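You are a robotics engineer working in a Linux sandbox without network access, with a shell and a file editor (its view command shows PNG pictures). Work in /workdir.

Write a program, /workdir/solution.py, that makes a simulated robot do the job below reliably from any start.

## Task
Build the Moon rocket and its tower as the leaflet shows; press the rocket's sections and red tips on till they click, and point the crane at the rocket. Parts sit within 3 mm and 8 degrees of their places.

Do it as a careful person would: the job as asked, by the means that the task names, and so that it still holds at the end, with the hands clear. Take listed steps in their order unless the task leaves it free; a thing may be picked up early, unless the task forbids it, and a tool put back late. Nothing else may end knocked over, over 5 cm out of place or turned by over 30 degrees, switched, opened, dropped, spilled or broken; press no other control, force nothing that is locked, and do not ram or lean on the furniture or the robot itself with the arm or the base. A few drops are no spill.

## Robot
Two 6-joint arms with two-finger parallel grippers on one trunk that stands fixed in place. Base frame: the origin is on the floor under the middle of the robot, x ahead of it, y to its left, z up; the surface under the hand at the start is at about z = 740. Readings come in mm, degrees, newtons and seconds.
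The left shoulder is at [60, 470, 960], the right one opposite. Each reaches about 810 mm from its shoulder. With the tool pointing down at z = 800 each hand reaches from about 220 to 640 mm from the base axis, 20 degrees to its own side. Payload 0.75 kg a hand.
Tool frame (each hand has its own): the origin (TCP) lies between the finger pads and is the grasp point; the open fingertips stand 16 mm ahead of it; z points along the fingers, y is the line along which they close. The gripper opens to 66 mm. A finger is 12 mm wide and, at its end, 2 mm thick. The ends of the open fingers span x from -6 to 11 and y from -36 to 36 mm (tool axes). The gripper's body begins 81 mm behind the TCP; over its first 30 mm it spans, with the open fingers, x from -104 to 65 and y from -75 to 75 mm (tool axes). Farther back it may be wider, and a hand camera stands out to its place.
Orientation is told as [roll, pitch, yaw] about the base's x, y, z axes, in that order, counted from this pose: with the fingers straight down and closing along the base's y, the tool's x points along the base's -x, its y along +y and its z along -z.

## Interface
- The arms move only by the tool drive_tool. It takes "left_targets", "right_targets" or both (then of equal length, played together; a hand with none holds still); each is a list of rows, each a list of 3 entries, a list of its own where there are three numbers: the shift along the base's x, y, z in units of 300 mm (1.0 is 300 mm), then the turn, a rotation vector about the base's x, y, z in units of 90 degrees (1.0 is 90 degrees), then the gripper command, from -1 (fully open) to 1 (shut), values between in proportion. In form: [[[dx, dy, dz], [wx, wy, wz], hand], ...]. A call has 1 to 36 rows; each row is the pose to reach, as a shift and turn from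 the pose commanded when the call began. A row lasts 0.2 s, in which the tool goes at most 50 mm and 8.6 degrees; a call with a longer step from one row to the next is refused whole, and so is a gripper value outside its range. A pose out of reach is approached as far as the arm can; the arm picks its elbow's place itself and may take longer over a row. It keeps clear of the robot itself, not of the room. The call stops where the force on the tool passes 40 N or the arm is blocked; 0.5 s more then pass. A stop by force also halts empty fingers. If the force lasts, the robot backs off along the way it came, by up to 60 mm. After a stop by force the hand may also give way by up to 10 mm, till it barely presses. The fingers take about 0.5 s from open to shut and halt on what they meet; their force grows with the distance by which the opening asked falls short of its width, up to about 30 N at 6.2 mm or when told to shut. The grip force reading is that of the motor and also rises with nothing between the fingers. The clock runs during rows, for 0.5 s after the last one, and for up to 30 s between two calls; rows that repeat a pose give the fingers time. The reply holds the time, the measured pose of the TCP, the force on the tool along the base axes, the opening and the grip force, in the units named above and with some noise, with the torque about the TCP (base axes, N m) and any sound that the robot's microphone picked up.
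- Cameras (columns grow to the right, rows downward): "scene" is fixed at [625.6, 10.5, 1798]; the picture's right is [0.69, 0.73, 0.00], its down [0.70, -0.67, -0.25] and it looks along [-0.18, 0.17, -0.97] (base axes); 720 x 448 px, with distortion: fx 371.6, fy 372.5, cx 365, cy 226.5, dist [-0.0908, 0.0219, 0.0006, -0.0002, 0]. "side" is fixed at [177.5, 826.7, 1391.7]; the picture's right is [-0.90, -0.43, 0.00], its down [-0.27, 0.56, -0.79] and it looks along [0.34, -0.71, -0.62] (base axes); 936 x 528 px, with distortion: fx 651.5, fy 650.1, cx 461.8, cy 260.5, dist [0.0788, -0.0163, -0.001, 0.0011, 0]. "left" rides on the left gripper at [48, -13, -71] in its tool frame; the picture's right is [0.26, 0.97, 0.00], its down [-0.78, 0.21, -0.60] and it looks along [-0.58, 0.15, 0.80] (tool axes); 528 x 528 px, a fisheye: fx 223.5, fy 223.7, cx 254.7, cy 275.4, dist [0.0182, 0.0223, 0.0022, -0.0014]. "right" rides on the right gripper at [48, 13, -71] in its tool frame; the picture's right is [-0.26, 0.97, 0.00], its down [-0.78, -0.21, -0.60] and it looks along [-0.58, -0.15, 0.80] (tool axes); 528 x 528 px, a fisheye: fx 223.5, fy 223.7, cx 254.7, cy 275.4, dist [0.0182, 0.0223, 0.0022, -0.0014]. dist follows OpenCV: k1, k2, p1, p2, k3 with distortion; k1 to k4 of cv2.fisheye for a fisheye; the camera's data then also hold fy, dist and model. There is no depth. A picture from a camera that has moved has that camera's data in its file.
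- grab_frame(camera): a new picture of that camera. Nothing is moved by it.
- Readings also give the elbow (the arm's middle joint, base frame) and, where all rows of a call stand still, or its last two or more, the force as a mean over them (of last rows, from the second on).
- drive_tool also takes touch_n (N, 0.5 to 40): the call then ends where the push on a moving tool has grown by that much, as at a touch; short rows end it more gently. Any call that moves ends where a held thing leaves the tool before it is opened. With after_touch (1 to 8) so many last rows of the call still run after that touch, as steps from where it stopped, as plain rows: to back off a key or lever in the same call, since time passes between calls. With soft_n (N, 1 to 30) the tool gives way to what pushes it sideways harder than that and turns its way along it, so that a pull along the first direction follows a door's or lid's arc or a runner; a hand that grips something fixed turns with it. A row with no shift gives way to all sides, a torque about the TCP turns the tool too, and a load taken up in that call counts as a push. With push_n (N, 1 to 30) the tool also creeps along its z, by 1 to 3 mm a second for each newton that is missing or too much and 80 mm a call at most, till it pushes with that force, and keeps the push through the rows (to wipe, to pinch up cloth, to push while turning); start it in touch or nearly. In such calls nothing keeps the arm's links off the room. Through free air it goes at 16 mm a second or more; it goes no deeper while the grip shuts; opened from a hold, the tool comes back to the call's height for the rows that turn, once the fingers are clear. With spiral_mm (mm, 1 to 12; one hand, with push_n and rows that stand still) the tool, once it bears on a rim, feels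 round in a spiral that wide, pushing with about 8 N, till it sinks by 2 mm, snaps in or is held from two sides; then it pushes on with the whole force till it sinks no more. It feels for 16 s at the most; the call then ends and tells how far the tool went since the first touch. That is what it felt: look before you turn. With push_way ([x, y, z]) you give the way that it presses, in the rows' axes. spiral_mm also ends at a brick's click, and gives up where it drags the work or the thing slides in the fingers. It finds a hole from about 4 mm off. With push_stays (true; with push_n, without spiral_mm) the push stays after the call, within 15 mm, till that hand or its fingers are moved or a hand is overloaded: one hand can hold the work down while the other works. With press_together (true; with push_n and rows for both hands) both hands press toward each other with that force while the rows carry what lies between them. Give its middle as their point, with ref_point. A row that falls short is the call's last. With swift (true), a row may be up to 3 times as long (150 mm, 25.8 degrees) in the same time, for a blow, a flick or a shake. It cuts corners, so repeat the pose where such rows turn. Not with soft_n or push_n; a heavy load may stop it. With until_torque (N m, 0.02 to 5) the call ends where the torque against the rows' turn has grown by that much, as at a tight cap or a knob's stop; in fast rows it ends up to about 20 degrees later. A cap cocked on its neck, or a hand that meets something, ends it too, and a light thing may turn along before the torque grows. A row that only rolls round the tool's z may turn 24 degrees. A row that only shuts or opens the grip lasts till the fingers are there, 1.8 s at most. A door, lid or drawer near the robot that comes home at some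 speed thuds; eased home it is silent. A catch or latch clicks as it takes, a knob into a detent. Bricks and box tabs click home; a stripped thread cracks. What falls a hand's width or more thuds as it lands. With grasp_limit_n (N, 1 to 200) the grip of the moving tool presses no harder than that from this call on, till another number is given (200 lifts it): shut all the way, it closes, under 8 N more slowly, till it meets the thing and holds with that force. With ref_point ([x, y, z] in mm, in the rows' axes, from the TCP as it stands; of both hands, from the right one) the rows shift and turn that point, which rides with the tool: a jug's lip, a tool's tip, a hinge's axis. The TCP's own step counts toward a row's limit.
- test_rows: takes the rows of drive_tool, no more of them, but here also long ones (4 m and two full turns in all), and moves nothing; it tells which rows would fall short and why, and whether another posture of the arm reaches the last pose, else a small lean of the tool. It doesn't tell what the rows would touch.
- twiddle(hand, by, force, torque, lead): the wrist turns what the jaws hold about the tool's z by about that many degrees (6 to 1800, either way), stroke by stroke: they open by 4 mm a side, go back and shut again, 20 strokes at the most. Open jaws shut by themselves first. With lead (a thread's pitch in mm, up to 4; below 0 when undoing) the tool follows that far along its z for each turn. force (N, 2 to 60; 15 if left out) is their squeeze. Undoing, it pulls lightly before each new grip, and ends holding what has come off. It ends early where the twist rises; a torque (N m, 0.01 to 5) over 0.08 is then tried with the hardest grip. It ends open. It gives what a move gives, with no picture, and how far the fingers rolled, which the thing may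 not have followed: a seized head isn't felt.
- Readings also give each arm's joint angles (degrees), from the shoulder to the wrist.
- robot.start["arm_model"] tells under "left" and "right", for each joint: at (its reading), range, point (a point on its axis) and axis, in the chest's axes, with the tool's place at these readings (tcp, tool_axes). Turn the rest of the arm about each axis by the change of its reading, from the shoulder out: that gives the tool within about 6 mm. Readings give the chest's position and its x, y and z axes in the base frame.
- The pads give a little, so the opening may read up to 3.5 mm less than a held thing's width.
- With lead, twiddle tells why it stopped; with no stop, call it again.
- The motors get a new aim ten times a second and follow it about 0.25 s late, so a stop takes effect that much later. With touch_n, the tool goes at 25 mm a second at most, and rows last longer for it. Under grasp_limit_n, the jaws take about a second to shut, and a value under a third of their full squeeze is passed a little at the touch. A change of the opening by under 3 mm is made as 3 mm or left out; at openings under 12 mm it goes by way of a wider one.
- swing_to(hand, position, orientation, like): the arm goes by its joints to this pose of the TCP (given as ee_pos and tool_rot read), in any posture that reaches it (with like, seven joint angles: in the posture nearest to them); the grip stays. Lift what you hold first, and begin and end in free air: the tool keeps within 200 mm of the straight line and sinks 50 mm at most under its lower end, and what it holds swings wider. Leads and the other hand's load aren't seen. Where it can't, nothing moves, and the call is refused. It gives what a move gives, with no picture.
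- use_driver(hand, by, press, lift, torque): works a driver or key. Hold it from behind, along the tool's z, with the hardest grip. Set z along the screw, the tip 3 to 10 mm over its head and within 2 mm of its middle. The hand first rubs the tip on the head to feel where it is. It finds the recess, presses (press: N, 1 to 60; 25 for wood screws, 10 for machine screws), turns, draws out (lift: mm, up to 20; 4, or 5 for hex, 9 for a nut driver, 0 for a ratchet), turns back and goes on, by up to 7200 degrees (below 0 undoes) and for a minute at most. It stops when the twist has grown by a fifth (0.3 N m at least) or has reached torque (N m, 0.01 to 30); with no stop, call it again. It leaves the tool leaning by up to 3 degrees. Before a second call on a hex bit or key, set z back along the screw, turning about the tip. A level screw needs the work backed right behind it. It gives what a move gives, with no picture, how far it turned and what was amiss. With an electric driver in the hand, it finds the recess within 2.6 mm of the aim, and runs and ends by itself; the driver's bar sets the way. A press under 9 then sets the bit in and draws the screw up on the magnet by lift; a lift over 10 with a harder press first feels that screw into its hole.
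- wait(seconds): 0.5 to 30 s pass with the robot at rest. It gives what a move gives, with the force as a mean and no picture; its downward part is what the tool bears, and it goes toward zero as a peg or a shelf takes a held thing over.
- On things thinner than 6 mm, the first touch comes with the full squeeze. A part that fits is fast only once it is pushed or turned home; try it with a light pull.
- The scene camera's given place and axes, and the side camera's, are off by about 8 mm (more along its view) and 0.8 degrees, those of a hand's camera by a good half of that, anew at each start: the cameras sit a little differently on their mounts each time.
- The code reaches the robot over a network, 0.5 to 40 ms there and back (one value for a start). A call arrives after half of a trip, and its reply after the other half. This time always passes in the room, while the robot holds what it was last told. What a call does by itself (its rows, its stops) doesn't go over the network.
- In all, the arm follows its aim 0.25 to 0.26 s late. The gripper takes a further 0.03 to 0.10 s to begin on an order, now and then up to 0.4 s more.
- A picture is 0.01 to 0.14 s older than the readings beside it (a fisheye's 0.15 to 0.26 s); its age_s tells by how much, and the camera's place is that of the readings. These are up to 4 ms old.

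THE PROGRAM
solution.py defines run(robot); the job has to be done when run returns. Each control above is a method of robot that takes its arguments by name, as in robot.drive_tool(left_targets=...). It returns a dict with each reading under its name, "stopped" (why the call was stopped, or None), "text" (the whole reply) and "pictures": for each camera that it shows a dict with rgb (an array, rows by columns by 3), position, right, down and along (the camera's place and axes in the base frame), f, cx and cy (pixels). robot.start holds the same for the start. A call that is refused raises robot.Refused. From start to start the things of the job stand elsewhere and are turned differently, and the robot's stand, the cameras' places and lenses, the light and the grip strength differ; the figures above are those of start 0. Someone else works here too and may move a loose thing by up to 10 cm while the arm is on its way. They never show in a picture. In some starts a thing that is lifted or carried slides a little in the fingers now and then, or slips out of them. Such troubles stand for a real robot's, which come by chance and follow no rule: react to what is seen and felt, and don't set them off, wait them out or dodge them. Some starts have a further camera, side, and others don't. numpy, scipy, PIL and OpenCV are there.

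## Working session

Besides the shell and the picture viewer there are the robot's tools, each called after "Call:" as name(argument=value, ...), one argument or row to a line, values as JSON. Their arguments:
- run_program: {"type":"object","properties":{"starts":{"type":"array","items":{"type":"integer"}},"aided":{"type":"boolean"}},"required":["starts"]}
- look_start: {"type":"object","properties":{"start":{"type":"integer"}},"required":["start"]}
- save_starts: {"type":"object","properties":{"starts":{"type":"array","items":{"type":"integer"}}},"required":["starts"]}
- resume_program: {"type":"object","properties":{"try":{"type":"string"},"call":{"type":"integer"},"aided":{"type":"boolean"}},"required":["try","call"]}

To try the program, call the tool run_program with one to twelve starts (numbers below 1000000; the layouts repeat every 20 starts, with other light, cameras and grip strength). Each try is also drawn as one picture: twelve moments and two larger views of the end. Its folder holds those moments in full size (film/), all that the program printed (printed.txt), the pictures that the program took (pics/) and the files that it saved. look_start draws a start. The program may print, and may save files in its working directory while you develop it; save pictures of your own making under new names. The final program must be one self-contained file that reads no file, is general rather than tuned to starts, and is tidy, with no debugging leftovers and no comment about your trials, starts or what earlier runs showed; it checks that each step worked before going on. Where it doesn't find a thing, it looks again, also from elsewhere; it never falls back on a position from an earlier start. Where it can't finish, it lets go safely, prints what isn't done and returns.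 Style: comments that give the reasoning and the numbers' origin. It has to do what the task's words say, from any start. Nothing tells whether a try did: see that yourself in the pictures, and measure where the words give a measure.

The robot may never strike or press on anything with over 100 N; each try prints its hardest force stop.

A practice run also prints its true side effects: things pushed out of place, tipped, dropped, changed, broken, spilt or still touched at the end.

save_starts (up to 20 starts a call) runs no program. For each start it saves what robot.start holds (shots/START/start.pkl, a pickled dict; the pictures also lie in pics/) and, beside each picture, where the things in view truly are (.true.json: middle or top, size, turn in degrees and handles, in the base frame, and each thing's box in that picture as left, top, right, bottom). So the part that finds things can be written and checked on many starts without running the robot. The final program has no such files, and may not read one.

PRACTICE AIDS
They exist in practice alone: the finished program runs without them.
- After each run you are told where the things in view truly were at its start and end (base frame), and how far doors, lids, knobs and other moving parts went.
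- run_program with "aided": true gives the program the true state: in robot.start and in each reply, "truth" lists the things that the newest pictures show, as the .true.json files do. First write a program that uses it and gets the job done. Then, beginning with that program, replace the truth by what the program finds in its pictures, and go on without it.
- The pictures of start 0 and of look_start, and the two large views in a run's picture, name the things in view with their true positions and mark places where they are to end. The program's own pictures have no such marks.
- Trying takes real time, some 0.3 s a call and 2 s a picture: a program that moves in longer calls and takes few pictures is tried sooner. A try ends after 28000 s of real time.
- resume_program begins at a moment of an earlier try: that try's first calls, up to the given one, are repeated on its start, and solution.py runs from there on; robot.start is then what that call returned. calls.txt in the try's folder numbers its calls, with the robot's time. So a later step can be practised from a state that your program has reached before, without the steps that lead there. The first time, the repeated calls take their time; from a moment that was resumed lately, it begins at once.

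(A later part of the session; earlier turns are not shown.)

```bash
cd /workdir; cat src/a_geom.py src/b_solids.py
```

```text
import contextlib
import functools
import itertools

import cv2
import numpy as np
from scipy.ndimage import gaussian_filter1d
from scipy.optimize import least_squares
from scipy.spatial import ConvexHull
from scipy.spatial.transform import Rotation


# ------------------------------------------------------------------ poses
# A pose is a 4 x 4 matrix; lengths are in mm, angles in degrees unless noted.

def pose(place=(0, 0, 0), axes=None):
    T = np.eye(4)
    T[:3, 3] = place
    if axes is not None:
        T[:3, :3] = axes
    return T


def shift(x=0.0, y=0.0, z=0.0):
    return pose((x, y, z))


def rotation(vector):
    """The matrix of a rotation vector in radians."""
    return cv2.Rodrigues(np.asarray(vector, float))[0]


def rotation_vector(matrix):
    return Rotation.from_matrix(matrix).as_rotvec()


def turn(axis, angle):
    return pose(axes=rotation(np.eye(3)["xyz".index(axis)] * np.radians(angle)))


def upright(x, y, z, yaw=0.0):
    return shift(x, y, z) @ turn("z", yaw)


def inverse(T):
    return pose(-T[:3, :3].T @ T[:3, 3], T[:3, :3].T)


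def apply(T, points):
    return np.asarray(points, float) @ T[:3, :3].T + T[:3, 3]


def nudge(T, step):
    """Shifts a pose by step[:3] and turns it about its origin by step[3:] (radians, outer axes)."""
    return pose(T[:3, 3] + step[:3], rotation(step[3:]) @ T[:3, :3])


def gap(T, U):
    """The step that nudges T onto U."""
    return np.r_[U[:3, 3] - T[:3, 3], rotation_vector(U[:3, :3] @ T[:3, :3].T)]


def norm(v):
    return np.linalg.norm(v, axis=-1)


def unit(v):
    return v / (norm(v)[..., None] + 1e-12)


def bearing(v):
    return np.degrees(np.arctan2(v[1], v[0]))


def yaw_of(T):
    return bearing(T[:2, 0])


def lean_of(T):
    return np.degrees(np.arccos(np.clip(T[2, 2], -1, 1)))


def wrap(angle, period=360.0):
    return (angle + period / 2) % period - period / 2


def spread(x=0.0, y=0.0, z=0.0, roll=0.0, pitch=0.0, yaw=0.0):
    """Standard deviations (mm, degrees) as a matrix whose columns are the free steps of a pose."""
    sigma = np.r_[x, y, z, np.radians([roll, pitch, yaw])]
    return np.diag(sigma)[:, sigma > 0]


def spread_about(pivot, T, *sigmas):
    """The spread of a pose T that may shift along and turn about the axes of another pose."""
    steps = np.kron(np.eye(2), pivot[:3, :3]) @ spread(*sigmas)
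    steps[:3] += np.cross(steps[3:].T, T[:3, 3] - pivot[:3, 3]).T
    return steps


class Frame:
    """Something with a pose T, which may ride on a parent."""

    def __init__(self, T, parent=None):
        self.parent = parent
        self.T = T

    @property
    def T(self):
        return self.local if self.parent is None else self.parent.T @ self.local

    @T.setter
    def T(self, T):
        self.local = T if self.parent is None else inverse(self.parent.T) @ T

    def attach(self, parent):
        T = self.T
        self.parent = parent
        self.T = T

    def rides(self, other):
        return self is other or (self.parent is not None and self.parent.rides(other))
# ------------------------------------------------------------------ solids
# Things are modelled as convex solids. Rays cast at them tell which edges a
# camera sees and what colours lie on both sides of each edge.

# Typical colours (RGB) in the pictures, and how far a picture may differ from them: red plastic is
# glossy, bare metal mirrors its surroundings, and past the table anything may be behind an edge.
PAINTS = {
    "wood": (215, 183, 138, 1.3), "green": (110, 145, 112, 1), "blue": (92, 122, 165, 1),
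    "grey": (152, 155, 152, 1), "slate": (92, 91, 88, 1.3), "white": (220, 216, 195, 1),
    "black": (45, 44, 42, 2), "red": (165, 62, 46, 2), "orange": (200, 112, 50, 1.5),
    "yellow": (220, 188, 72, 1.3), "steel": (190, 190, 185, 1.5), "mirror": (120, 120, 115, 3),
    "hand": (32, 29, 24, 1.5), "slot": (60, 65, 60, 2), "lattice": (110, 52, 46, 2),
    "unknown": (170, 160, 145, 3),
}
PAINT = {name: index for index, name in enumerate(PAINTS)}
PAINT_LOG = np.log(np.array([paint[:3] for paint in PAINTS.values()]) + 6)
PAINT_SLACK = np.array([paint[3] for paint in PAINTS.values()], float)
# Highlights bleach a strong colour, so the stronger a hue is the more it varies.
HUE_SLACK = 0.1 * PAINT_SLACK + 0.45 * norm(PAINT_LOG - PAINT_LOG.mean(1, keepdims=True))
STEP, DARK_LINE, YELLOW_LINE = range(3)


def segment(a, b, spacing=1.5):
    """Points along a straight edge, with their tangents."""
    a, b = np.asarray(a, float), np.asarray(b, float)
    count = max(1, int(round(norm(b - a) / spacing)))
    along = (np.arange(count)[:, None] + 0.5) / count
    return a + along * (b - a), np.tile(unit(b - a), (count, 1))


def circle(x, y, z, radius, spacing=1.5):
    count = max(12, 4 * int(round(radius * np.pi / 2 / spacing)))
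    angle = (np.arange(count) + 0.5) * 2 * np.pi / count
    cos, sin = np.cos(angle), np.sin(angle)
    return np.c_[x + radius * cos, y + radius * sin, z + 0 * cos], np.c_[-sin, cos, 0 * cos]


class Cone:
    """An upright cylinder or cone frustum."""

    def __init__(self, z0, z1, r0, r1, paint, top=None, x=0.0, y=0.0):
        self.z0, self.z1, self.r0, self.r1 = z0, z1, r0, r1
        self.slope = (r1 - r0) / (z1 - z0)
        self.axis = np.array([x, y, 0.0])
        self.paint, self.top = PAINT[paint], PAINT[top or paint]
        self.creases = [circle(x, y, z0, r0), circle(x, y, z1, r1)]
        self.corners = np.vstack([points for points, _ in self.creases])

    def edges(self, eye):
        x, y, z = eye - self.axis
        cos = (self.r0 + self.slope * (z - self.z0)) / (np.hypot(x, y) + 1e-9)
        if abs(cos) >= 1:
            return self.creases
        angles = np.arctan2(y, x) + np.array([-1, 1]) * np.arccos(cos)
        return self.creases + [
            segment(self.axis + (self.r0 * c, self.r0 * s, self.z0), self.axis + (self.r1 * c, self.r1 * s, self.z1))
            for c, s in zip(np.cos(angles), np.sin(angles))]

    def hit(self, eye, rays):
        """Distance (inf for a miss), surface normal and paint where each ray enters."""
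        eye = eye - self.axis
        dz = np.where(abs(rays[:, 2]) < 1e-9, 1e-9, rays[:, 2])
        ends = np.sort(np.c_[(self.z0 - eye[2]) / dz, (self.z1 - eye[2]) / dz])
        radius, growth = self.r0 + self.slope * (eye[2] - self.z0), self.slope * dz
        a = rays[:, 0] ** 2 + rays[:, 1] ** 2 - growth ** 2 + 1e-12
        b = rays[:, :2] @ eye[:2] - radius * growth
        square = b * b - a * (eye[:2] @ eye[:2] - radius ** 2)
        root = np.sqrt(np.maximum(square, 0))
        # A ray steeper than the wall (a < 0) crosses it only once.
        enter = np.where((a > 0) | (growth > 0), (-b - root) / a, -np.inf)
        leave = np.where((a > 0) | (growth < 0), (-b + root) / a, np.inf)
        flat = ends[:, 0] > enter
        depth = np.maximum(enter, ends[:, 0])
        normal = np.c_[unit(eye[:2] + depth[:, None] * rays[:, :2]), np.full(len(rays), -self.slope)]
        normal = np.where(flat[:, None], np.outer(-np.sign(dz), (0, 0, 1)), unit(normal))
        met = (square > 0) & (depth > 0) & (depth < np.minimum(leave, ends[:, 1]))
        return np.where(met, depth, np.inf), normal, np.where(flat, self.top, self.paint)

    def distance(self, points):
        """A lower bound of the distance from the solid; negative inside."""
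        z = points[:, 2]
        wall = norm(points[:, :2] - self.axis[:2]) - self.r0 - self.slope * (np.clip(z, self.z0, self.z1) - self.z0)
        return np.maximum(wall / np.hypot(1, self.slope), np.maximum(self.z0 - z, z - self.z1))


class Hull:
    """The convex hull of some corners."""

    def __init__(self, corners, paint, top=None):
        self.corners = np.array(corners, float)
        hull = ConvexHull(self.corners)
        self.planes = hull.equations[np.unique(hull.equations.round(5), axis=0, return_index=True)[1]]
        self.paints = np.where(self.planes[:, 2] > 0.7, PAINT[top or paint], PAINT[paint])
        creases = {tuple(sorted(np.delete(face, k)))
                   for i, face in enumerate(hull.simplices) for k, j in enumerate(hull.neighbors[i])
                   if hull.equations[i, :3] @ hull.equations[j, :3] < 0.999}
        self.creases = [segment(*self.corners[list(pair)]) for pair in sorted(creases)]

    def edges(self, eye):
        return self.creases

    def hit(self, eye, rays):
        height = self.planes[:, :3] @ eye + self.planes[:, 3]
        rate = rays @ self.planes[:, :3].T + 1e-12
        cross = -height / rate
        enter = np.where(rate < 0, cross, -np.inf)
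        face, depth = enter.argmax(1), enter.max(1)
        met = (depth > 0) & (depth < np.where(rate > 0, cross, np.inf).min(1))
        return np.where(met, depth, np.inf), self.planes[face, :3], self.paints[face]

    def distance(self, points):
        return (points @ self.planes[:, :3].T + self.planes[:, 3]).max(1)


def box(x0, x1, y0, y1, z0, z1, paint, top=None, yaw=0.0):
    return Hull(apply(turn("z", yaw), list(itertools.product((x0, x1), (y0, y1), (z0, z1)))), paint, top)


def lathe(*rings):
    """Cones through rings (z, radius, paint of the wall below this ring[, paint of its top])."""
    return [Cone(low[0], high[0], low[1], high[1], *high[2:])
            for low, high in zip(rings, rings[1:]) if high[0] > low[0]]


class Shape:
    """Solids, and painted lines on them as (points, tangents, kind).

    Of a rounded shape only the outline counts, since its own creases show no sharp edges.
    doubt is how far (mm) an edge of the true thing may seem to lie from the model's."""

    def __init__(self, solids, lines=(), rounded=False, doubt=0.1):
        self.solids, self.lines, self.rounded, self.doubt = solids, list(lines), rounded, doubt
        corners = np.vstack([solid.corners for solid in solids])
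        self.low, self.high = corners.min(0), corners.max(0)
        self.middle = (self.low + self.high) / 2
        self.radius, self.radius_xy = norm(corners - self.middle).max(), norm(corners[:, :2]).max()

    def distance(self, points):
        return np.min([solid.distance(points) for solid in self.solids], axis=0)

    def skin(self, spacing):
        """Points that cover the surface, about spacing apart."""
        found = []
        for solid in self.solids:
            ranges = zip(solid.corners.min(0), solid.corners.max(0))
            grid = np.array(list(itertools.product(*(np.linspace(a, b, 2 + int((b - a) / spacing)) for a, b in ranges))))
            depth = solid.distance(grid)
            found.append(grid[(depth < 0.01) & (depth > -0.7 * spacing)])
            found += [points[::int(spacing / 1.5)] for points, _ in solid.creases]
        found = np.vstack(found)
        return found[np.unique(np.round(found * 1.5 / spacing), axis=0, return_index=True)[1]]


class Body(Frame):
    """A shape at a pose."""

    def __init__(self, name, shape, T, parent=None):
        super().__init__(T, parent)
        self.name, self.shape = name, shape

    def distance(self, points):
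        return self.shape.distance(apply(inverse(self.T), points))


def cast(bodies, eye, rays):
    """For each ray the first thing met: distance, body index (-1: the table or beyond), normal, paint."""
    table = np.where(rays[:, 2] < -1e-3, (TABLE_Z - eye[2]) / np.minimum(rays[:, 2], -1e-3), 1e4)
    depth, index = table + 2, np.full(len(rays), -1)
    normal = np.tile((0.0, 0.0, 1.0), (len(rays), 1))
    paint = np.where(table < 450, PAINT["wood"], PAINT["unknown"])
    for i, body in enumerate(bodies):
        T = body.T
        local_eye, axes, middle = apply(inverse(T), eye), T[:3, :3], apply(T, body.shape.middle) - eye
        near = np.flatnonzero(middle @ middle - np.maximum(rays @ middle, 0) ** 2 < body.shape.radius ** 2)
        local_rays = rays[near] @ axes
        for solid in body.shape.solids if len(near) else ():
            d, n, p = solid.hit(local_eye, local_rays)
            first = d < depth[near]
            at = near[first]
            depth[at], index[at], normal[at], paint[at] = d[first], i, n[first] @ axes.T, p[first]
    return depth, index, normal, paint
```

```bash
cd /workdir; cat src/c_models.py
```

```text
# ------------------------------------------------------------------ the kit
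# Dimensions are measured from pictures of the kit. A part's origin is the middle of its foot.

TABLE_Z, TRAY_FLOOR, PAD_TOP = 740.0, 4.0, 22.0
WORK_AREA = (200.0, -650.0), (800.0, 650.0)  # the corners of what the arms can reach of the table
ROCKET_X, TOWER_X, BOOSTER_OFFSET = 40.0, -75.0, 44.5  # along the pad's length
FIN_RADIUS = 41.2  # from the rocket's axis to the middle of a fin whose rail is in its slot


def round_peg(z0, z1, radius, bevel=0.8):
    return lathe((z0, radius), (z1 - bevel, radius, "white"), (z1, radius - bevel, "white"))


def square_peg(z0, z1, half, paint, place=np.eye(4)):
    rings = (half, z0), (half, z1 - 1), (half - 1, z1)
    return Hull(apply(place, [(a * r, b * r, z) for a in (-1, 1) for b in (-1, 1) for r, z in rings]), paint)


def pad_shape():
    z = PAD_TOP
    solids = [box(-114, 114, -74.3, 74.3, 0, z, "slate", "grey"), Cone(z, z + 0.02, 36.7, 36.7, "slate", x=ROCKET_X),
              Hull(apply(upright(ROCKET_X, 0, z, 45), box(-9.1, 9.1, -9.1, 9.1, 0, 9.9, "white").corners), "white"),
              box(TOWER_X - 7, TOWER_X + 7, -7, 7, z, z + 11.9, "white")]
    solids += [Cone(z, z + 11.9, 5.9, 5.9, "white", x=ROCKET_X + side * BOOSTER_OFFSET) for side in (-1, 1)]
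    lines = [(*circle(ROCKET_X, 0, z, 65.8), YELLOW_LINE)]
    lines += [(*segment((k * 230 / 12, -71, z), (k * 230 / 12, 71, z), 4), DARK_LINE) for k in range(-5, 6)]
    lines += [(*segment((-111, k * 150 / 8, z), (111, k * 150 / 8, z), 4), DARK_LINE) for k in range(-3, 4)]
    return Shape(solids, lines, doubt=0.25)


def tray_shape(paint):
    solids = [box(-136, 136, -106, 106, 0.6, TRAY_FLOOR, paint)]
    for yaw, (out, along) in zip((0, 90, 180, 270), ((140, 110), (110, 140)) * 2):
        rim = (out - 0.6, 0.5), (out - 0.2, 8.6), (out - 3.5, 8.6), (out - 5, 0.5)
        solids.append(Hull(apply(turn("z", yaw), [(x, side * (along - 11), z) for x, z in rim for side in (-1, 1)]), paint))
    return Shape(solids, rounded=True, doubt=0.7)


def leaflet_shape():
    """A card that faces its -x and leans back by 22 degrees against a prop."""
    return Shape([Hull([(x, y, z) for y in (-215, 215) for x, z in ((0, 0), (111, 275), (150, 0))], "white")])


def stand_shape():
    """The plate that both arms are bolted to."""
    return Shape([box(-400, 185, -650, 650, 700, 835, "unknown")])


def tail_shape():
    """The four T-slots are drawn as dark inlays."""
    solids = lathe((0, 30.1), (32.2, 30.1, "mirror"), (34.2, 28.1, "mirror", "white")) + round_peg(34.2, 43.1, 12.1)
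    neck = [(x, y, z) for y in (-2.33, 2.33) for x, z in ((18.4, 0), (30.12, 0), (30.12, 32.2), (28.1, 34.22), (18.4, 34.22))]
    for yaw in (0, 90, 180, 270):
        solids += [box(13.8, 18.4, -4.3, 4.3, 33, 34.22, "slot", yaw=yaw), Hull(apply(turn("z", yaw), neck), "slot")]
    return Shape(solids)


def fin_shape():
    plate = [(x, y, z) for y in (-1.9, 1.9) for x, z in ((-23.1, 0), (27.1, 0), (27.1, 16.9), (5.2, 33.2), (-23.1, 33.2))]
    return Shape([Hull(plate, "red"), box(-27.1, -23.1, -3.9, 3.9, 0, 33.2, "red")])


def tower_shape():
    return Shape([box(-13.2, 13.2, -13.2, 13.2, z0, z1, paint)
                  for z0, z1, paint in ((0, 14, "red"), (14, 97.3, "lattice"), (97.3, 100.2, "red"))]
                 + [square_peg(100.2, 112, 6.9, "red")])


def crane_shape():
    return Shape([box(-13, 13, -13, 13, 0, 29.8, "yellow"), box(-29.9, -13, -8.8, 8.8, 14.4, 28.5, "grey"),
                  box(13, 79.3, -4.2, 4.2, 20.4, 29, "yellow")])


def finger_shapes(side):
    """The blade and the knuckle of a finger, from its inner face at the tip; side is the sign of its y."""
    def blade(z):
        back = 16 - z
        return [(x, side * y, z) for x in (7.4 + 0.198 * back, -2.4 - 0.354 * back)
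                for y in (0.25 + 0.095 * back, 2.2 + 0.428 * back)]

    knuckle = [(x, side * y, z) for y in (5.5, 31)
               for x, z in ((19, -37), (29, -43), (31, -53), (26, -63), (22, -85), (-26, -85), (-30, -54), (10, -54))]
    return Shape([Hull(blade(16) + blade(-55), "hand")], rounded=True), Shape([Hull(knuckle, "hand")])


FINGERS = {side: finger_shapes(side) for side in (-1, 1)}
SHAPES = {
    "tail": tail_shape(),
    "fin": fin_shape(),
    "first": Shape(lathe((0, 25.1), (75.7, 25.1, "white"), (80.4, 25.1, "mirror", "white")) + round_peg(80.4, 89.3, 11.9)),
    "booster": Shape(lathe((0, 13), (12.6, 13, "mirror"), (99.1, 13, "white")) + round_peg(99.1, 106.9, 7),
                     [(*circle(0, 0, z, 13), DARK_LINE) for z in (35.6, 59.7, 83.8)]),
    "tip": Shape(lathe((0, 13), *((z, r, "red") for z, r in ((7, 13), (13, 12.5), (19, 11.1), (24.5, 9.1), (28.5, 6.7),
                                                              (32, 4), (34.5, 1)))), rounded=True),
    "ring": Shape(lathe((0, 25.1), (16.2, 25.1, "black", "slate")) + round_peg(16.2, 25.2, 12.1)),
    "second": Shape(lathe((0, 25.1), (8.6, 25.1, "white"), (13.2, 25.1, "orange"), (44.4, 25.1, "white"), (56.6, 17.6, "white"))
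                    + round_peg(56.6, 65.4, 9)),
    "third": Shape(lathe((0, 17.5), (7, 17.5, "black"), (28.1, 17.5, "white"), (39.6, 12.6, "white")) + round_peg(39.6, 47.4, 7),
                   [(*circle(0, 0, 25.9, 17.5), DARK_LINE)]),
    "capsule": Shape(lathe((0, 12.5), (17.6, 12.5, "mirror"), (27.3, 7.4, "mirror", "steel")) + round_peg(27.3, 33.9, 3.7, 0.5)),
    "escape": Shape(lathe((0, 7.4), (11.2, 7.4, "orange")) + lathe((11.2, 5.8), (23.9, 5.8, "white"), (32.5, 1.2, "orange"))),
    "tower": tower_shape(),
    "crane": crane_shape(),
}
```

```bash
cd /workdir; cat src/d_vision.py src/e_arm.py
```

```text
# ------------------------------------------------------------------ pictures

class Picture(Frame):
    """A picture with its lens. T is the camera's pose (right, down, along), as read at first."""

    def __init__(self, data):
        self.data = data
        self.rgb = np.asarray(data["rgb"], np.float32)
        u, _, v = np.linalg.svd(np.c_[data["right"], data["down"], data["along"]])
        self.read = pose(data["position"], u @ v)
        super().__init__(self.read)
        self.focal = float(data["f"])
        self.fisheye = data.get("model") == "fisheye"
        self.fingers = []

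    def freeze(self):
        """Leaves a hand's picture where it was taken, and the fingers in it too."""
        self.attach(None)
        for finger in self.fingers:
            finger.attach(self)

    def project(self, points):
        T = self.T
        x, y, z = np.moveaxis((points - T[:3, 3]) @ T[:3, :3], -1, 0)
        k = self.data.get("dist", np.zeros(5))
        if self.fisheye:
            r = np.hypot(x, y) + 1e-9
            angle = np.minimum(np.arctan2(r, z), 1.5)
            a2 = angle * angle
            scale = angle * (1 + a2 * (k[0] + a2 * (k[1] + a2 * (k[2] + a2 * k[3])))) / r
            x, y = x * scale, y * scale
        else:
            x, y = x / np.maximum(z, 1), y / np.maximum(z, 1)
            r2 = np.minimum(x * x + y * y, 2)
            scale = 1 + r2 * (k[0] + r2 * (k[1] + r2 * k[4]))
            x, y = (x * scale + 2 * k[2] * x * y + k[3] * (r2 + 2 * x * x),
                    y * scale + 2 * k[3] * x * y + k[2] * (r2 + 2 * y * y))
        return np.stack([self.focal * x + self.data["cx"], self.data.get("fy", self.focal) * y + self.data["cy"]], -1)

    def rays(self, pixels):
        """The directions that pixels look along, in the base frame."""
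        lens = np.array([[self.focal, 0, self.data["cx"]], [0, self.data.get("fy", self.focal), self.data["cy"]], [0, 0, 1]])
        undistort = cv2.fisheye.undistortPoints if self.fisheye else cv2.undistortPoints
        flat = undistort(pixels.reshape(-1, 1, 2).astype(float), lens, np.array(self.data.get("dist", np.zeros(5)), float))
        return unit(np.c_[flat[:, 0], np.ones(len(flat))]) @ self.T[:3, :3].T

    def shows(self, pixels, margin=6):
        rows, columns = self.rgb.shape[:2]
        inside = np.all((pixels > margin) & (pixels < (columns - margin, rows - margin)), axis=-1)
        if self.fisheye:  # the lens's image circle is as wide as the picture
            inside &= norm(pixels - (self.data["cx"], self.data["cy"])) < columns / 2 - margin
        return inside

    def sample(self, pixels, image=None):
        """Colours at pixels given as an array of rows x columns x 2."""
        image = self.rgb if image is None else image
        return cv2.remap(image, pixels.astype(np.float32), None, cv2.INTER_LINEAR, borderMode=cv2.BORDER_REPLICATE)


class Edges:
    """The edges of some bodies that a picture should show, one sample every few pixels."""

    FIELDS = "owner group kind local tangent contrast slack weight".split()

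    def __init__(self, picture, bodies, wanted, spacing=3.0):
        self.picture, self.bodies = picture, bodies + picture.fingers
        eye = picture.T[:3, 3]
        runs = []
        for body in wanted:
            local_eye = apply(inverse(body.T), eye)
            lines = [(*edge, STEP) for solid in body.shape.solids for edge in solid.edges(local_eye)]
            runs += [(self.bodies.index(body), *line) for line in lines + body.shape.lines]
        sizes = [len(run[1]) for run in runs]
        self.owner, self.kind = (np.repeat([run[k] for run in runs], sizes) for k in (0, 3))
        self.local, self.tangent = (np.vstack([run[k] for run in runs]) for k in (1, 2))
        self.group = np.repeat(np.arange(len(runs)), sizes)
        self.contrast, self.slack, self.weight = np.zeros((sum(sizes), 3)), np.ones((sum(sizes), 2)), np.ones(sum(sizes))
        self.place()
        strides = np.r_[0, np.minimum(norm(np.diff(self.pixels, axis=0)), spacing)]
        self.keep(picture.shows(self.pixels) & (np.diff(np.cumsum(strides) // spacing, prepend=-1) > 0))
        self.judge()

    def keep(self, mask):
        for field in self.FIELDS:
            setattr(self, field, getattr(self, field)[mask])
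        self.place()

    def place(self):
        """Projects the samples. 'across' is how far (px) an edge moves for each mm that it is shifted."""
        poses = np.array([body.T for body in self.bodies])[self.owner]
        self.points = np.einsum("nij,nj->ni", poses[:, :3, :3], self.local) + poses[:, :3, 3]
        tangent = np.einsum("nij,nj->ni", poses[:, :3, :3], self.tangent)
        self.sight = self.points - self.picture.T[:3, 3]
        self.side = unit(np.cross(self.sight, tangent))
        self.pixels, ahead, beside = self.picture.project(self.points + 0.1 * np.stack([0 * tangent, tangent, self.side]))
        self.along = unit(ahead - self.pixels)
        self.normal = self.along[:, ::-1] * (-1, 1)
        rate = 10 * ((beside - self.pixels) * self.normal).sum(1)
        self.normal *= np.sign(rate)[:, None]
        self.across = self.side * abs(rate)[:, None]
        self.doubt = np.array([body.shape.doubt for body in self.bodies])[self.owner] * abs(rate)

    def judge(self):
        """Casts rays 0.3 and 2.2 px to both sides: drops hidden samples, and distrusts crowded ones."""
        offsets = np.array([-2.2, -0.3, 0.3, 2.2])[:, None, None] / self.picture.focal
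        rays = unit(unit(self.sight) + offsets * self.side).reshape(-1, 3)
        found = cast(self.bodies, self.picture.T[:3, 3], rays)
        far_a, a, b, far_b = zip(*(np.split(field, 4) for field in found))
        distance = norm(self.sight)
        own = [(hit[1] == self.owner) & (abs(hit[0] - distance) < 2 + 0.03 * distance) for hit in (a, b)]
        free = np.minimum(a[0], b[0]) > 0.97 * distance - 2
        # Light comes from above, so tops are brighter than walls.
        shade = [PAINT_LOG[hit[3]] + np.log(0.65 + 0.35 * np.maximum(hit[2][:, 2:], 0)) for hit in (a, b)]
        self.contrast = shade[1] - shade[0]
        self.slack = np.c_[0.3 * np.maximum(PAINT_SLACK[a[3]], PAINT_SLACK[b[3]]) + 0.45 * abs(self.contrast.mean(1)),
                           np.hypot(HUE_SLACK[a[3]], HUE_SLACK[b[3]])]
        rounded = np.array([body.shape.rounded for body in self.bodies] + [False])

        def alike(p, q):
            smooth = ((p[2] * q[2]).sum(1) > 0.85) & (abs(p[0] - q[0]) < 0.08 * p[0])
            return (p[1] == q[1]) & (p[3] == q[3]) & (smooth | rounded[p[1]])

        self.weight = np.where(alike(a, far_a) & alike(b, far_b), 1.0, 0.15)
        faint = (self.kind == DARK_LINE) & (norm(self.across) < 1.15)  # thinner than half a pixel
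        self.keep((own[0] | own[1]) & free & ~faint & (alike(a, b) == (self.kind != STEP)))

    def rates(self, free):
        """How far (px) each sample moves for a unit step of each column of the spreads of the free things."""
        rates = 0
        for thing, sigma in free.items():
            sign = np.array([body.rides(thing) - self.picture.rides(thing) for body in self.bodies])[self.owner]
            rates = rates + np.c_[self.across, np.cross(self.points - thing.T[:3, 3], self.across)] @ sigma * sign[:, None]
        return rates

    def precision(self):
        """Each sample scatters by 0.3 px, and all along one edge may share a bias of 0.15 px and the model's error."""
        return self.weight / (0.3 ** 2 + (0.15 ** 2 + self.doubt ** 2) * np.bincount(self.group, self.weight)[self.group])

    def search(self, reach):
        """Finds what could be each edge within reach (px): offsets and likelihoods, samples x candidates."""
        offsets = np.arange(-2 * int(reach) - 10, 2 * int(reach) + 11) / 2
        line = self.pixels[:, None] + offsets[:, None] * self.normal[:, None]
        colour = np.mean([self.picture.sample(line + k * self.along[:, None]) for k in (-1, 0, 1)], axis=0)
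        level = gaussian_filter1d(colour.mean(2), 4, axis=1) + 25
        response = norm(gaussian_filter1d(colour, 1.4, axis=1, order=1)) / level / 0.035
        for kind, channel, width, faint in ((DARK_LINE, (0.33, 0.33, 0.33), 2.2, 0.0012),
                                            (YELLOW_LINE, (-0.5, -0.5, 1), 3.6, 0.0015)):
            rows = self.kind == kind
            ridge = gaussian_filter1d(colour[rows] @ channel, width, axis=1, order=2, truncate=6)
            response[rows] = np.maximum(ridge, 0) / level[rows] / faint
        before, here, after = response[:, 7:-9], response[:, 8:-8], response[:, 9:-7]
        peak = (here > before) & (here >= after)
        likely = np.where(peak, here ** 2 / (here ** 2 + 1), 0)
        # The change of colour across a true edge is about what the two paints give.
        logs = np.log(colour + 6)
        miss = logs[:, 12:-4] - logs[:, 4:-12] - self.contrast[:, None]
        bright = miss.mean(2)
        cost = (bright / self.slack[:, :1]) ** 2 + (norm(miss - bright[..., None]) / self.slack[:, 1:]) ** 2
        likely *= np.where(self.kind[:, None] == STEP, 0.08 + 0.92 * np.exp(-cost / 2), 1)
        where = offsets[8:-8] + 0.25 * (after - before) / np.maximum(2 * here - before - after, 1e-9) * peak
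        best = np.argsort(-likely, axis=1)[:, :2 + int(reach) // 3]
        return np.take_along_axis(where, best, 1), np.take_along_axis(likely, best, 1)


def agreement(found, moved, blur):
    """Shares of the candidates, and each sample's support, once the model's edges have moved so far (px)."""
    where, likely = found
    share = likely * np.exp(-0.5 * ((where - moved[..., None]) / np.reshape(blur, (-1, 1))) ** 2)
    return share, share.sum(-1)


def settle(found, rates, weight, prior, start, blurs):
    """Least squares with soft matches, from coarse to fine. Returns the steps, their information, a score."""
    x = start
    for blur in blurs:
        share, support = agreement(found, rates @ x, blur)
        aim = (share * found[0]).sum(1) / (support + 1e-9)
        w = weight * support / (support + 0.15) * np.minimum(1, 1.7 * blurs[-1] / blur)
        information = rates.T @ (rates * w[:, None]) + np.eye(len(x))
        x = np.linalg.solve(information, rates.T @ (w * aim) - prior)
    support = agreement(found, rates @ x, blurs[-1])[1]
    return x, information, (weight * np.log1p(support / 0.15)).sum() * 0.5 - 0.5 * ((x + prior) ** 2).sum()


class Fit:
    """Moves things until the edges of the wanted bodies lie on those in some pictures.

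    free maps each thing that may move (a body, a hand, the camera) to the spread of its pose;
    what rides on it moves along. The spreads in linked share their columns, which come first."""

    def __init__(self, pictures, bodies, wanted, free, linked=None, reach=(6, 3), guesses=0):
        linked = linked or {}
        ends = np.cumsum([max([0] + [sigma.shape[1] for sigma in linked.values()])]
                         + [sigma.shape[1] for sigma in free.values()])
        self.free = {thing: np.zeros((6, ends[-1])) for thing in [*linked, *free]}
        for thing, sigma in linked.items():
            self.free[thing][:, :ends[0]] = sigma
        for (thing, sigma), first, last in zip(free.items(), ends, ends[1:]):
            self.free[thing][:, first:last] = sigma
        self.before = {thing: thing.local for thing in self.free}
        self.x, self.information, self.support = np.zeros(ends[-1]), np.eye(ends[-1]), None
        for number, pixels in enumerate(reach):
            self.edges = [Edges(picture, bodies, wanted, spacing=3.0 if pixels < 8 else 5.0) for picture in pictures]
            self.edges = [edges for edges in self.edges if len(edges.owner)]
            if not self.edges:
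                break
            found = np.concatenate([edges.search(pixels) for edges in self.edges], axis=1)
            rates = np.vstack([edges.rates(self.free) for edges in self.edges])
            weight = np.concatenate([edges.precision() for edges in self.edges])
            starts, widest = [0 * self.x], pixels / 2
            if guesses and number == 0:
                widest = max(1.5, pixels / 6)
                trials = np.random.default_rng(0).normal(size=(guesses, len(self.x)))
                trials *= np.linspace(0, 1.3, guesses)[:, None]
                some = slice(None, None, 1 + len(weight) // 250)
                support = agreement(found[:, some], trials @ rates[some].T, widest)[1]
                starts += list(trials[np.argsort(-np.log1p(support / 0.15) @ weight[some])[:6]])
            doubt = np.concatenate([edges.doubt for edges in self.edges])
            blurs = np.hypot(np.r_[np.geomspace(widest, 0.7, 6 + int(pixels) // 2), 0.7, 0.7][:, None], 0.7 * doubt)
            step, self.information, _ = max(
                (settle(found, rates, weight, self.x, start, blurs) for start in starts), key=lambda result: result[2])
            self.support = agreement(found, rates @ step, blurs[-1])[1]
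            self.x = self.x + step
            for thing, sigma in self.free.items():
                thing.T = nudge(thing.T, sigma @ step)

    def undo(self):
        for thing, local in self.before.items():
            thing.local = local

    def seen(self, *bodies):
        """The share of these bodies' expected edges that the pictures bear out, and their number.

        Thin lines don't count: from afar they are too faint, and a grid also fits when it is a square off."""
        weight = np.concatenate([[]] + [edges.weight * (edges.kind != DARK_LINE)
                                        * np.array([body in bodies for body in edges.bodies])[edges.owner] for edges in self.edges])
        return (weight @ (self.support > 0.15) / weight.sum(), weight.sum()) if weight.any() else (0.0, 0.0)
# ------------------------------------------------------------------ the arm's chain

OPEN = 66.0
TOOL_DOWN = pose(axes=np.diag([-1.0, 1.0, -1.0]))


def tool_pose(place, angles):
    """A pose from the position and the roll, pitch and yaw of the readings."""
    return pose(place, Rotation.from_euler("xyz", angles, degrees=True).as_matrix()) @ TOOL_DOWN


class Chain:
    """One arm's kinematics, with its lengths and ranges from robot.start["arm_model"].

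    The six angles (radians) are the heading of the arm, the pitch of the upper arm from upright,
    the elbow, the forearm's roll, the wrist's pitch and the tool's roll, the same way round for both arms."""

    def __init__(self, model, chest):
        joints = [0, 1, 3, 4, 5, 6]  # the third entry of the model is a joint that these arms lack
        points, at = np.array(model["point"]) + chest, np.radians(model["at"])
        self.shoulder = points[1]
        self.upper, self.fore = norm(points[3] - points[1]), norm(points[5] - points[3])
        self.hand = norm(np.array(model["tcp"]) + chest - points[5])
        # The upper arm is cranked: shoulder and elbow aren't in line with its joint's zero.
        self.crank = np.arccos((points[3, 2] - points[1, 2]) / self.upper)
        heading = at[0] * model["axis"][0][2]
        self.crank *= np.sign((points[3] - points[1])[:2] @ (np.cos(heading), np.sin(heading)))
        self.crank -= at[1]
        self.limits = np.radians(model["range"])[joints]

    def frames(self, q):
        """Each joint's point and axis, and the tool's pose."""
        def about(axis, angle):
            return rotation(np.eye(3)[axis] * angle)

        waist = about(2, q[0])
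        elbow = self.shoulder + waist @ about(1, q[1] + self.crank) @ (0, 0, self.upper)
        fore = waist @ about(1, q[1] + q[2] - np.pi / 2)
        wrist = elbow + fore[:, 0] * self.fore
        rolled = fore @ about(0, q[3])
        hand = rolled @ about(1, q[4]) @ about(0, q[5])
        tool = pose(wrist + hand[:, 0] * self.hand, np.c_[-hand[:, 2], hand[:, 1], hand[:, 0]])
        points = np.array([self.shoulder, self.shoulder, elbow, wrist, wrist, wrist])
        axes = np.array([(0, 0, 1), waist[:, 1], waist[:, 1], fore[:, 0], rolled[:, 1], hand[:, 0]])
        return points, axes, tool

    def jacobian(self, q):
        points, axes, tool = self.frames(q)
        return np.c_[np.cross(axes, tool[:3, 3] - points), axes].T

    def burden(self, q):
        """The torques (N m) that the links' weights put on the joints, from a guess at their masses."""
        points, axes, tool = self.frames(q)
        links = (1, (points[1] + points[2]) / 2, 7.8), (2, 0.4 * points[2] + 0.6 * points[3], 7.2), \
            (5, points[3] + 90 * tool[:3, 2] - 10 * tool[:3, 0], 6.5)  # the last joint before it, its middle, N
        return sum((np.cross(middle - points, (0, 0, -weight / 1000)) * axes).sum(1) * (np.arange(6) <= joint)
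                   for joint, middle, weight in links)

    def wrist(self, T):
        return T[..., :3, 3] - self.hand * T[..., :3, 2] - self.shoulder

    def stretch(self, T):
        """The wrist's distance from the shoulder, as a share of the longest."""
        return norm(self.wrist(T)) / (self.upper + self.fore)

    def angles(self, T):
        """The angles for one or many tool poses. Too far a wrist gives an all but straight arm.

        The elbow is up and the wrist's pitch positive, so no way between two postures crosses a singular one."""
        wrist = self.wrist(T)
        far = np.minimum(norm(wrist), 0.998 * (self.upper + self.fore))
        heading, rise = np.arctan2(wrist[..., 1], wrist[..., 0]), np.arctan2(wrist[..., 2], norm(wrist[..., :2]))
        upper = rise + np.arccos(np.clip((self.upper ** 2 + far ** 2 - self.fore ** 2) / (2 * self.upper * far), -1, 1))
        fore = rise - np.arccos(np.clip((self.fore ** 2 + far ** 2 - self.upper ** 2) / (2 * self.fore * far), -1, 1))
        along = np.stack([np.cos(heading) * np.cos(fore), np.sin(heading) * np.cos(fore), np.sin(fore)], -1)
        left = np.stack([-np.sin(heading), np.cos(heading), 0 * heading], -1)
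        hand = np.stack([along, left, np.cross(along, left)], -2) @ T[..., :3, :3]
        lift = np.pi / 2 - upper - self.crank
        return np.stack([heading, lift, np.pi / 2 - fore - lift, np.arctan2(hand[..., 1, 2], -hand[..., 2, 2]),
                         np.arccos(np.clip(hand[..., 0, 2], -1, 1)), np.arctan2(hand[..., 0, 1], -hand[..., 0, 0])], -1)


class Arm(Frame):
    """An arm with its hand. T is the tool's true pose, as far as the pictures have told it."""

    # What makes the readings wrong: offsets of the six joints, of the shoulder's place and of the
    # tool, and a small remainder that changes with the posture.
    DOUBT = np.r_[np.radians([1.2, 1, 1, 2.5, 2.5, 3.5]), 4, 4, 4, 0.7, 0.7, 0.7, np.radians([0.2, 0.2, 0.2]),
                  0.9, 0.9, 0.9, np.radians([0.2, 0.2, 0.2])]
    REMAINDER = slice(15, 21)
    # Measured from commands and readings: a joint hangs by SAG for each N m that it bears, and friction lets it
    # trail its command whichever way it last went, by PLAY and by DRAG for each N m.
    SAG = np.radians([0, 0.185, 0.165, 1, 0.45, 0])
    PLAY = np.radians([0.25, 0.2, 0.35, 0.08, 0.06, 0.25])
    DRAG = np.radians([0, 0.075, 0, 0, 0, 0])
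    # N mm for each radian that a joint is kept from its command, from the force readings in a press.
    STIFFNESS = 1000 * np.array([85, 265, 227, 54, 70, 20])

    def __init__(self, hand, start):
        self.hand, self.side = hand, 1 if hand == "left" else -1
        model, chest = start["arm_model"][hand], np.array(start["chest position"])
        self.chain = Chain(model, chest)
        self.error = np.zeros(len(self.DOUBT))
        super().__init__(np.eye(4))
        tool = pose(np.array(model["tcp"]) + chest, Rotation.from_matrix(np.array(model["tool_axes"]).T).as_matrix())
        self.given_mount = inverse(tool) @ Picture(start["pictures"][hand]).read
        self.mount = self.given_mount
        self.held, self.opening = None, OPEN
        self.read(start)
        self.take_over(self.chain.frames(self.q)[2])
        # The camera sits a little off its told place (4 mm, half a degree); the fingers in its picture show how.
        picture = self.mounted(Picture(start["pictures"][hand]))
        Fit([picture], [], picture.fingers[::2], {picture: spread(4, 4, 4, 0.35, 0.35, 0.35)}, None, (30, 10, 4), 3000)
        self.mount = picture.local

    def mounted(self, picture):
        """Makes a picture of this hand's camera ride on the hand, with the fingers as they are now."""
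        picture.parent, picture.local = self, self.mount
        picture.fingers = [Body("finger", shape, self.T @ shift(0, side * self.width / 2, 0), self)
                           for side in (-1, 1) for shape in FINGERS[side]]
        return picture

    def take_over(self, command):
        """Goes on from a command that the robot has set by itself."""
        self.command, self.slack, self.bias = command, np.zeros(6), np.zeros(6)

    def lead(self, q, slack):
        """How far the command must lead the joints, when they have taken up this share (-1 to 1) of their play."""
        burden = self.chain.burden(q)
        return self.bias - self.SAG * burden + slack * (self.PLAY + self.DRAG * abs(burden))

    def read(self, reply):
        self.width, self.force = reply[self.hand + "_gripper_width"], np.array(reply[self.hand + "_wrist_force"])
        self.locate(tool_pose(reply[self.hand + "_ee_pos"], reply[self.hand + "_tool_rot"]))

    def locate(self, reading=None):
        if reading is not None:
            self.q = self.chain.angles(reading)
        self.T = self.tool_at(self.q)

    def tool_at(self, q):
        """The tool's true pose where the joints read q."""
        joints, place, tool, remainder = np.split(self.error, (6, 9, 15))
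        return nudge(self.chain.frames(q + joints)[2] @ nudge(np.eye(4), tool), remainder + np.r_[place, 0, 0, 0])

    def angles(self, T):
        """What the joints must read for the tool to be truly at T (one pose or many)."""
        joints, place, tool, remainder = np.split(self.error, (6, 9, 15))
        T = T.copy()
        T[..., :3, 3] -= place + remainder[:3]
        T[..., :3, :3] = rotation(-remainder[3:]) @ T[..., :3, :3]
        return self.chain.angles(T @ inverse(nudge(np.eye(4), tool))) - joints

    def sensitivity(self):
        """The step of the tool's pose for a unit of each error."""
        return np.c_[self.chain.jacobian(self.q + self.error[:6]), np.eye(6, 3), np.kron(np.eye(2), self.T[:3, :3]),
                     np.eye(6)]

    def line(self, start, goal, stride):
        """Joint angles along a straight way between poses, in steps of at most stride (mm, or sixths of a degree)."""
        step = gap(start, goal)
        count = int(max(norm(step[:3]), 6 * np.degrees(norm(step[3:]))) / stride) + 1
        return list(self.angles(np.array([nudge(start, step * k / count) for k in range(1, count + 1)])))

    def sweep(self, start, goal):
        """Joint angles that turn evenly from one posture to another, in steps well within a row's limit."""
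        step = goal - start
        rates = np.array([self.chain.jacobian(start + share * step) @ step for share in (0, 0.25, 0.5, 0.75, 1)])
        count = int(max(norm(rates[:, :3]).max() / 28, np.degrees(max(norm(rates[:, 3:]).max(), abs(step).max())) / 5.5)) + 1
        return [start + step * k / count for k in range(1, count + 1)]

    def yielding(self):
        """How far each joint's command must be set off for the tool to push straight down with 1 N.

        Simply commanding a lower pose would push sideways too, by up to half as much."""
        return -self.chain.jacobian(self.q)[2] / self.STIFFNESS

    def commands(self, path, push=0.0):
        """The poses to command so that the joints read these angles in spite of their friction, pushing down (N)."""
        # The robot misses each command by 0.1 degrees or so. A joint that is right already is better left to stick.
        moving = abs(np.array(path) - self.q).max(0) > np.radians(0.06)
        poses, before, pushed = [], self.q, push * self.yielding()
        for q in path:
            self.slack = moving * np.clip(self.slack + (q - before) / np.radians(0.03), -1, 1)
            poses.append(self.chain.frames(q + pushed + self.lead(q, self.slack))[2])
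            before = q
        return poses

    def row(self, T):
        step = gap(self.command, T)
        return [list(step[:3] / 300), list(np.degrees(step[3:]) / 90), float(1 - 2 * self.opening / OPEN)]
```

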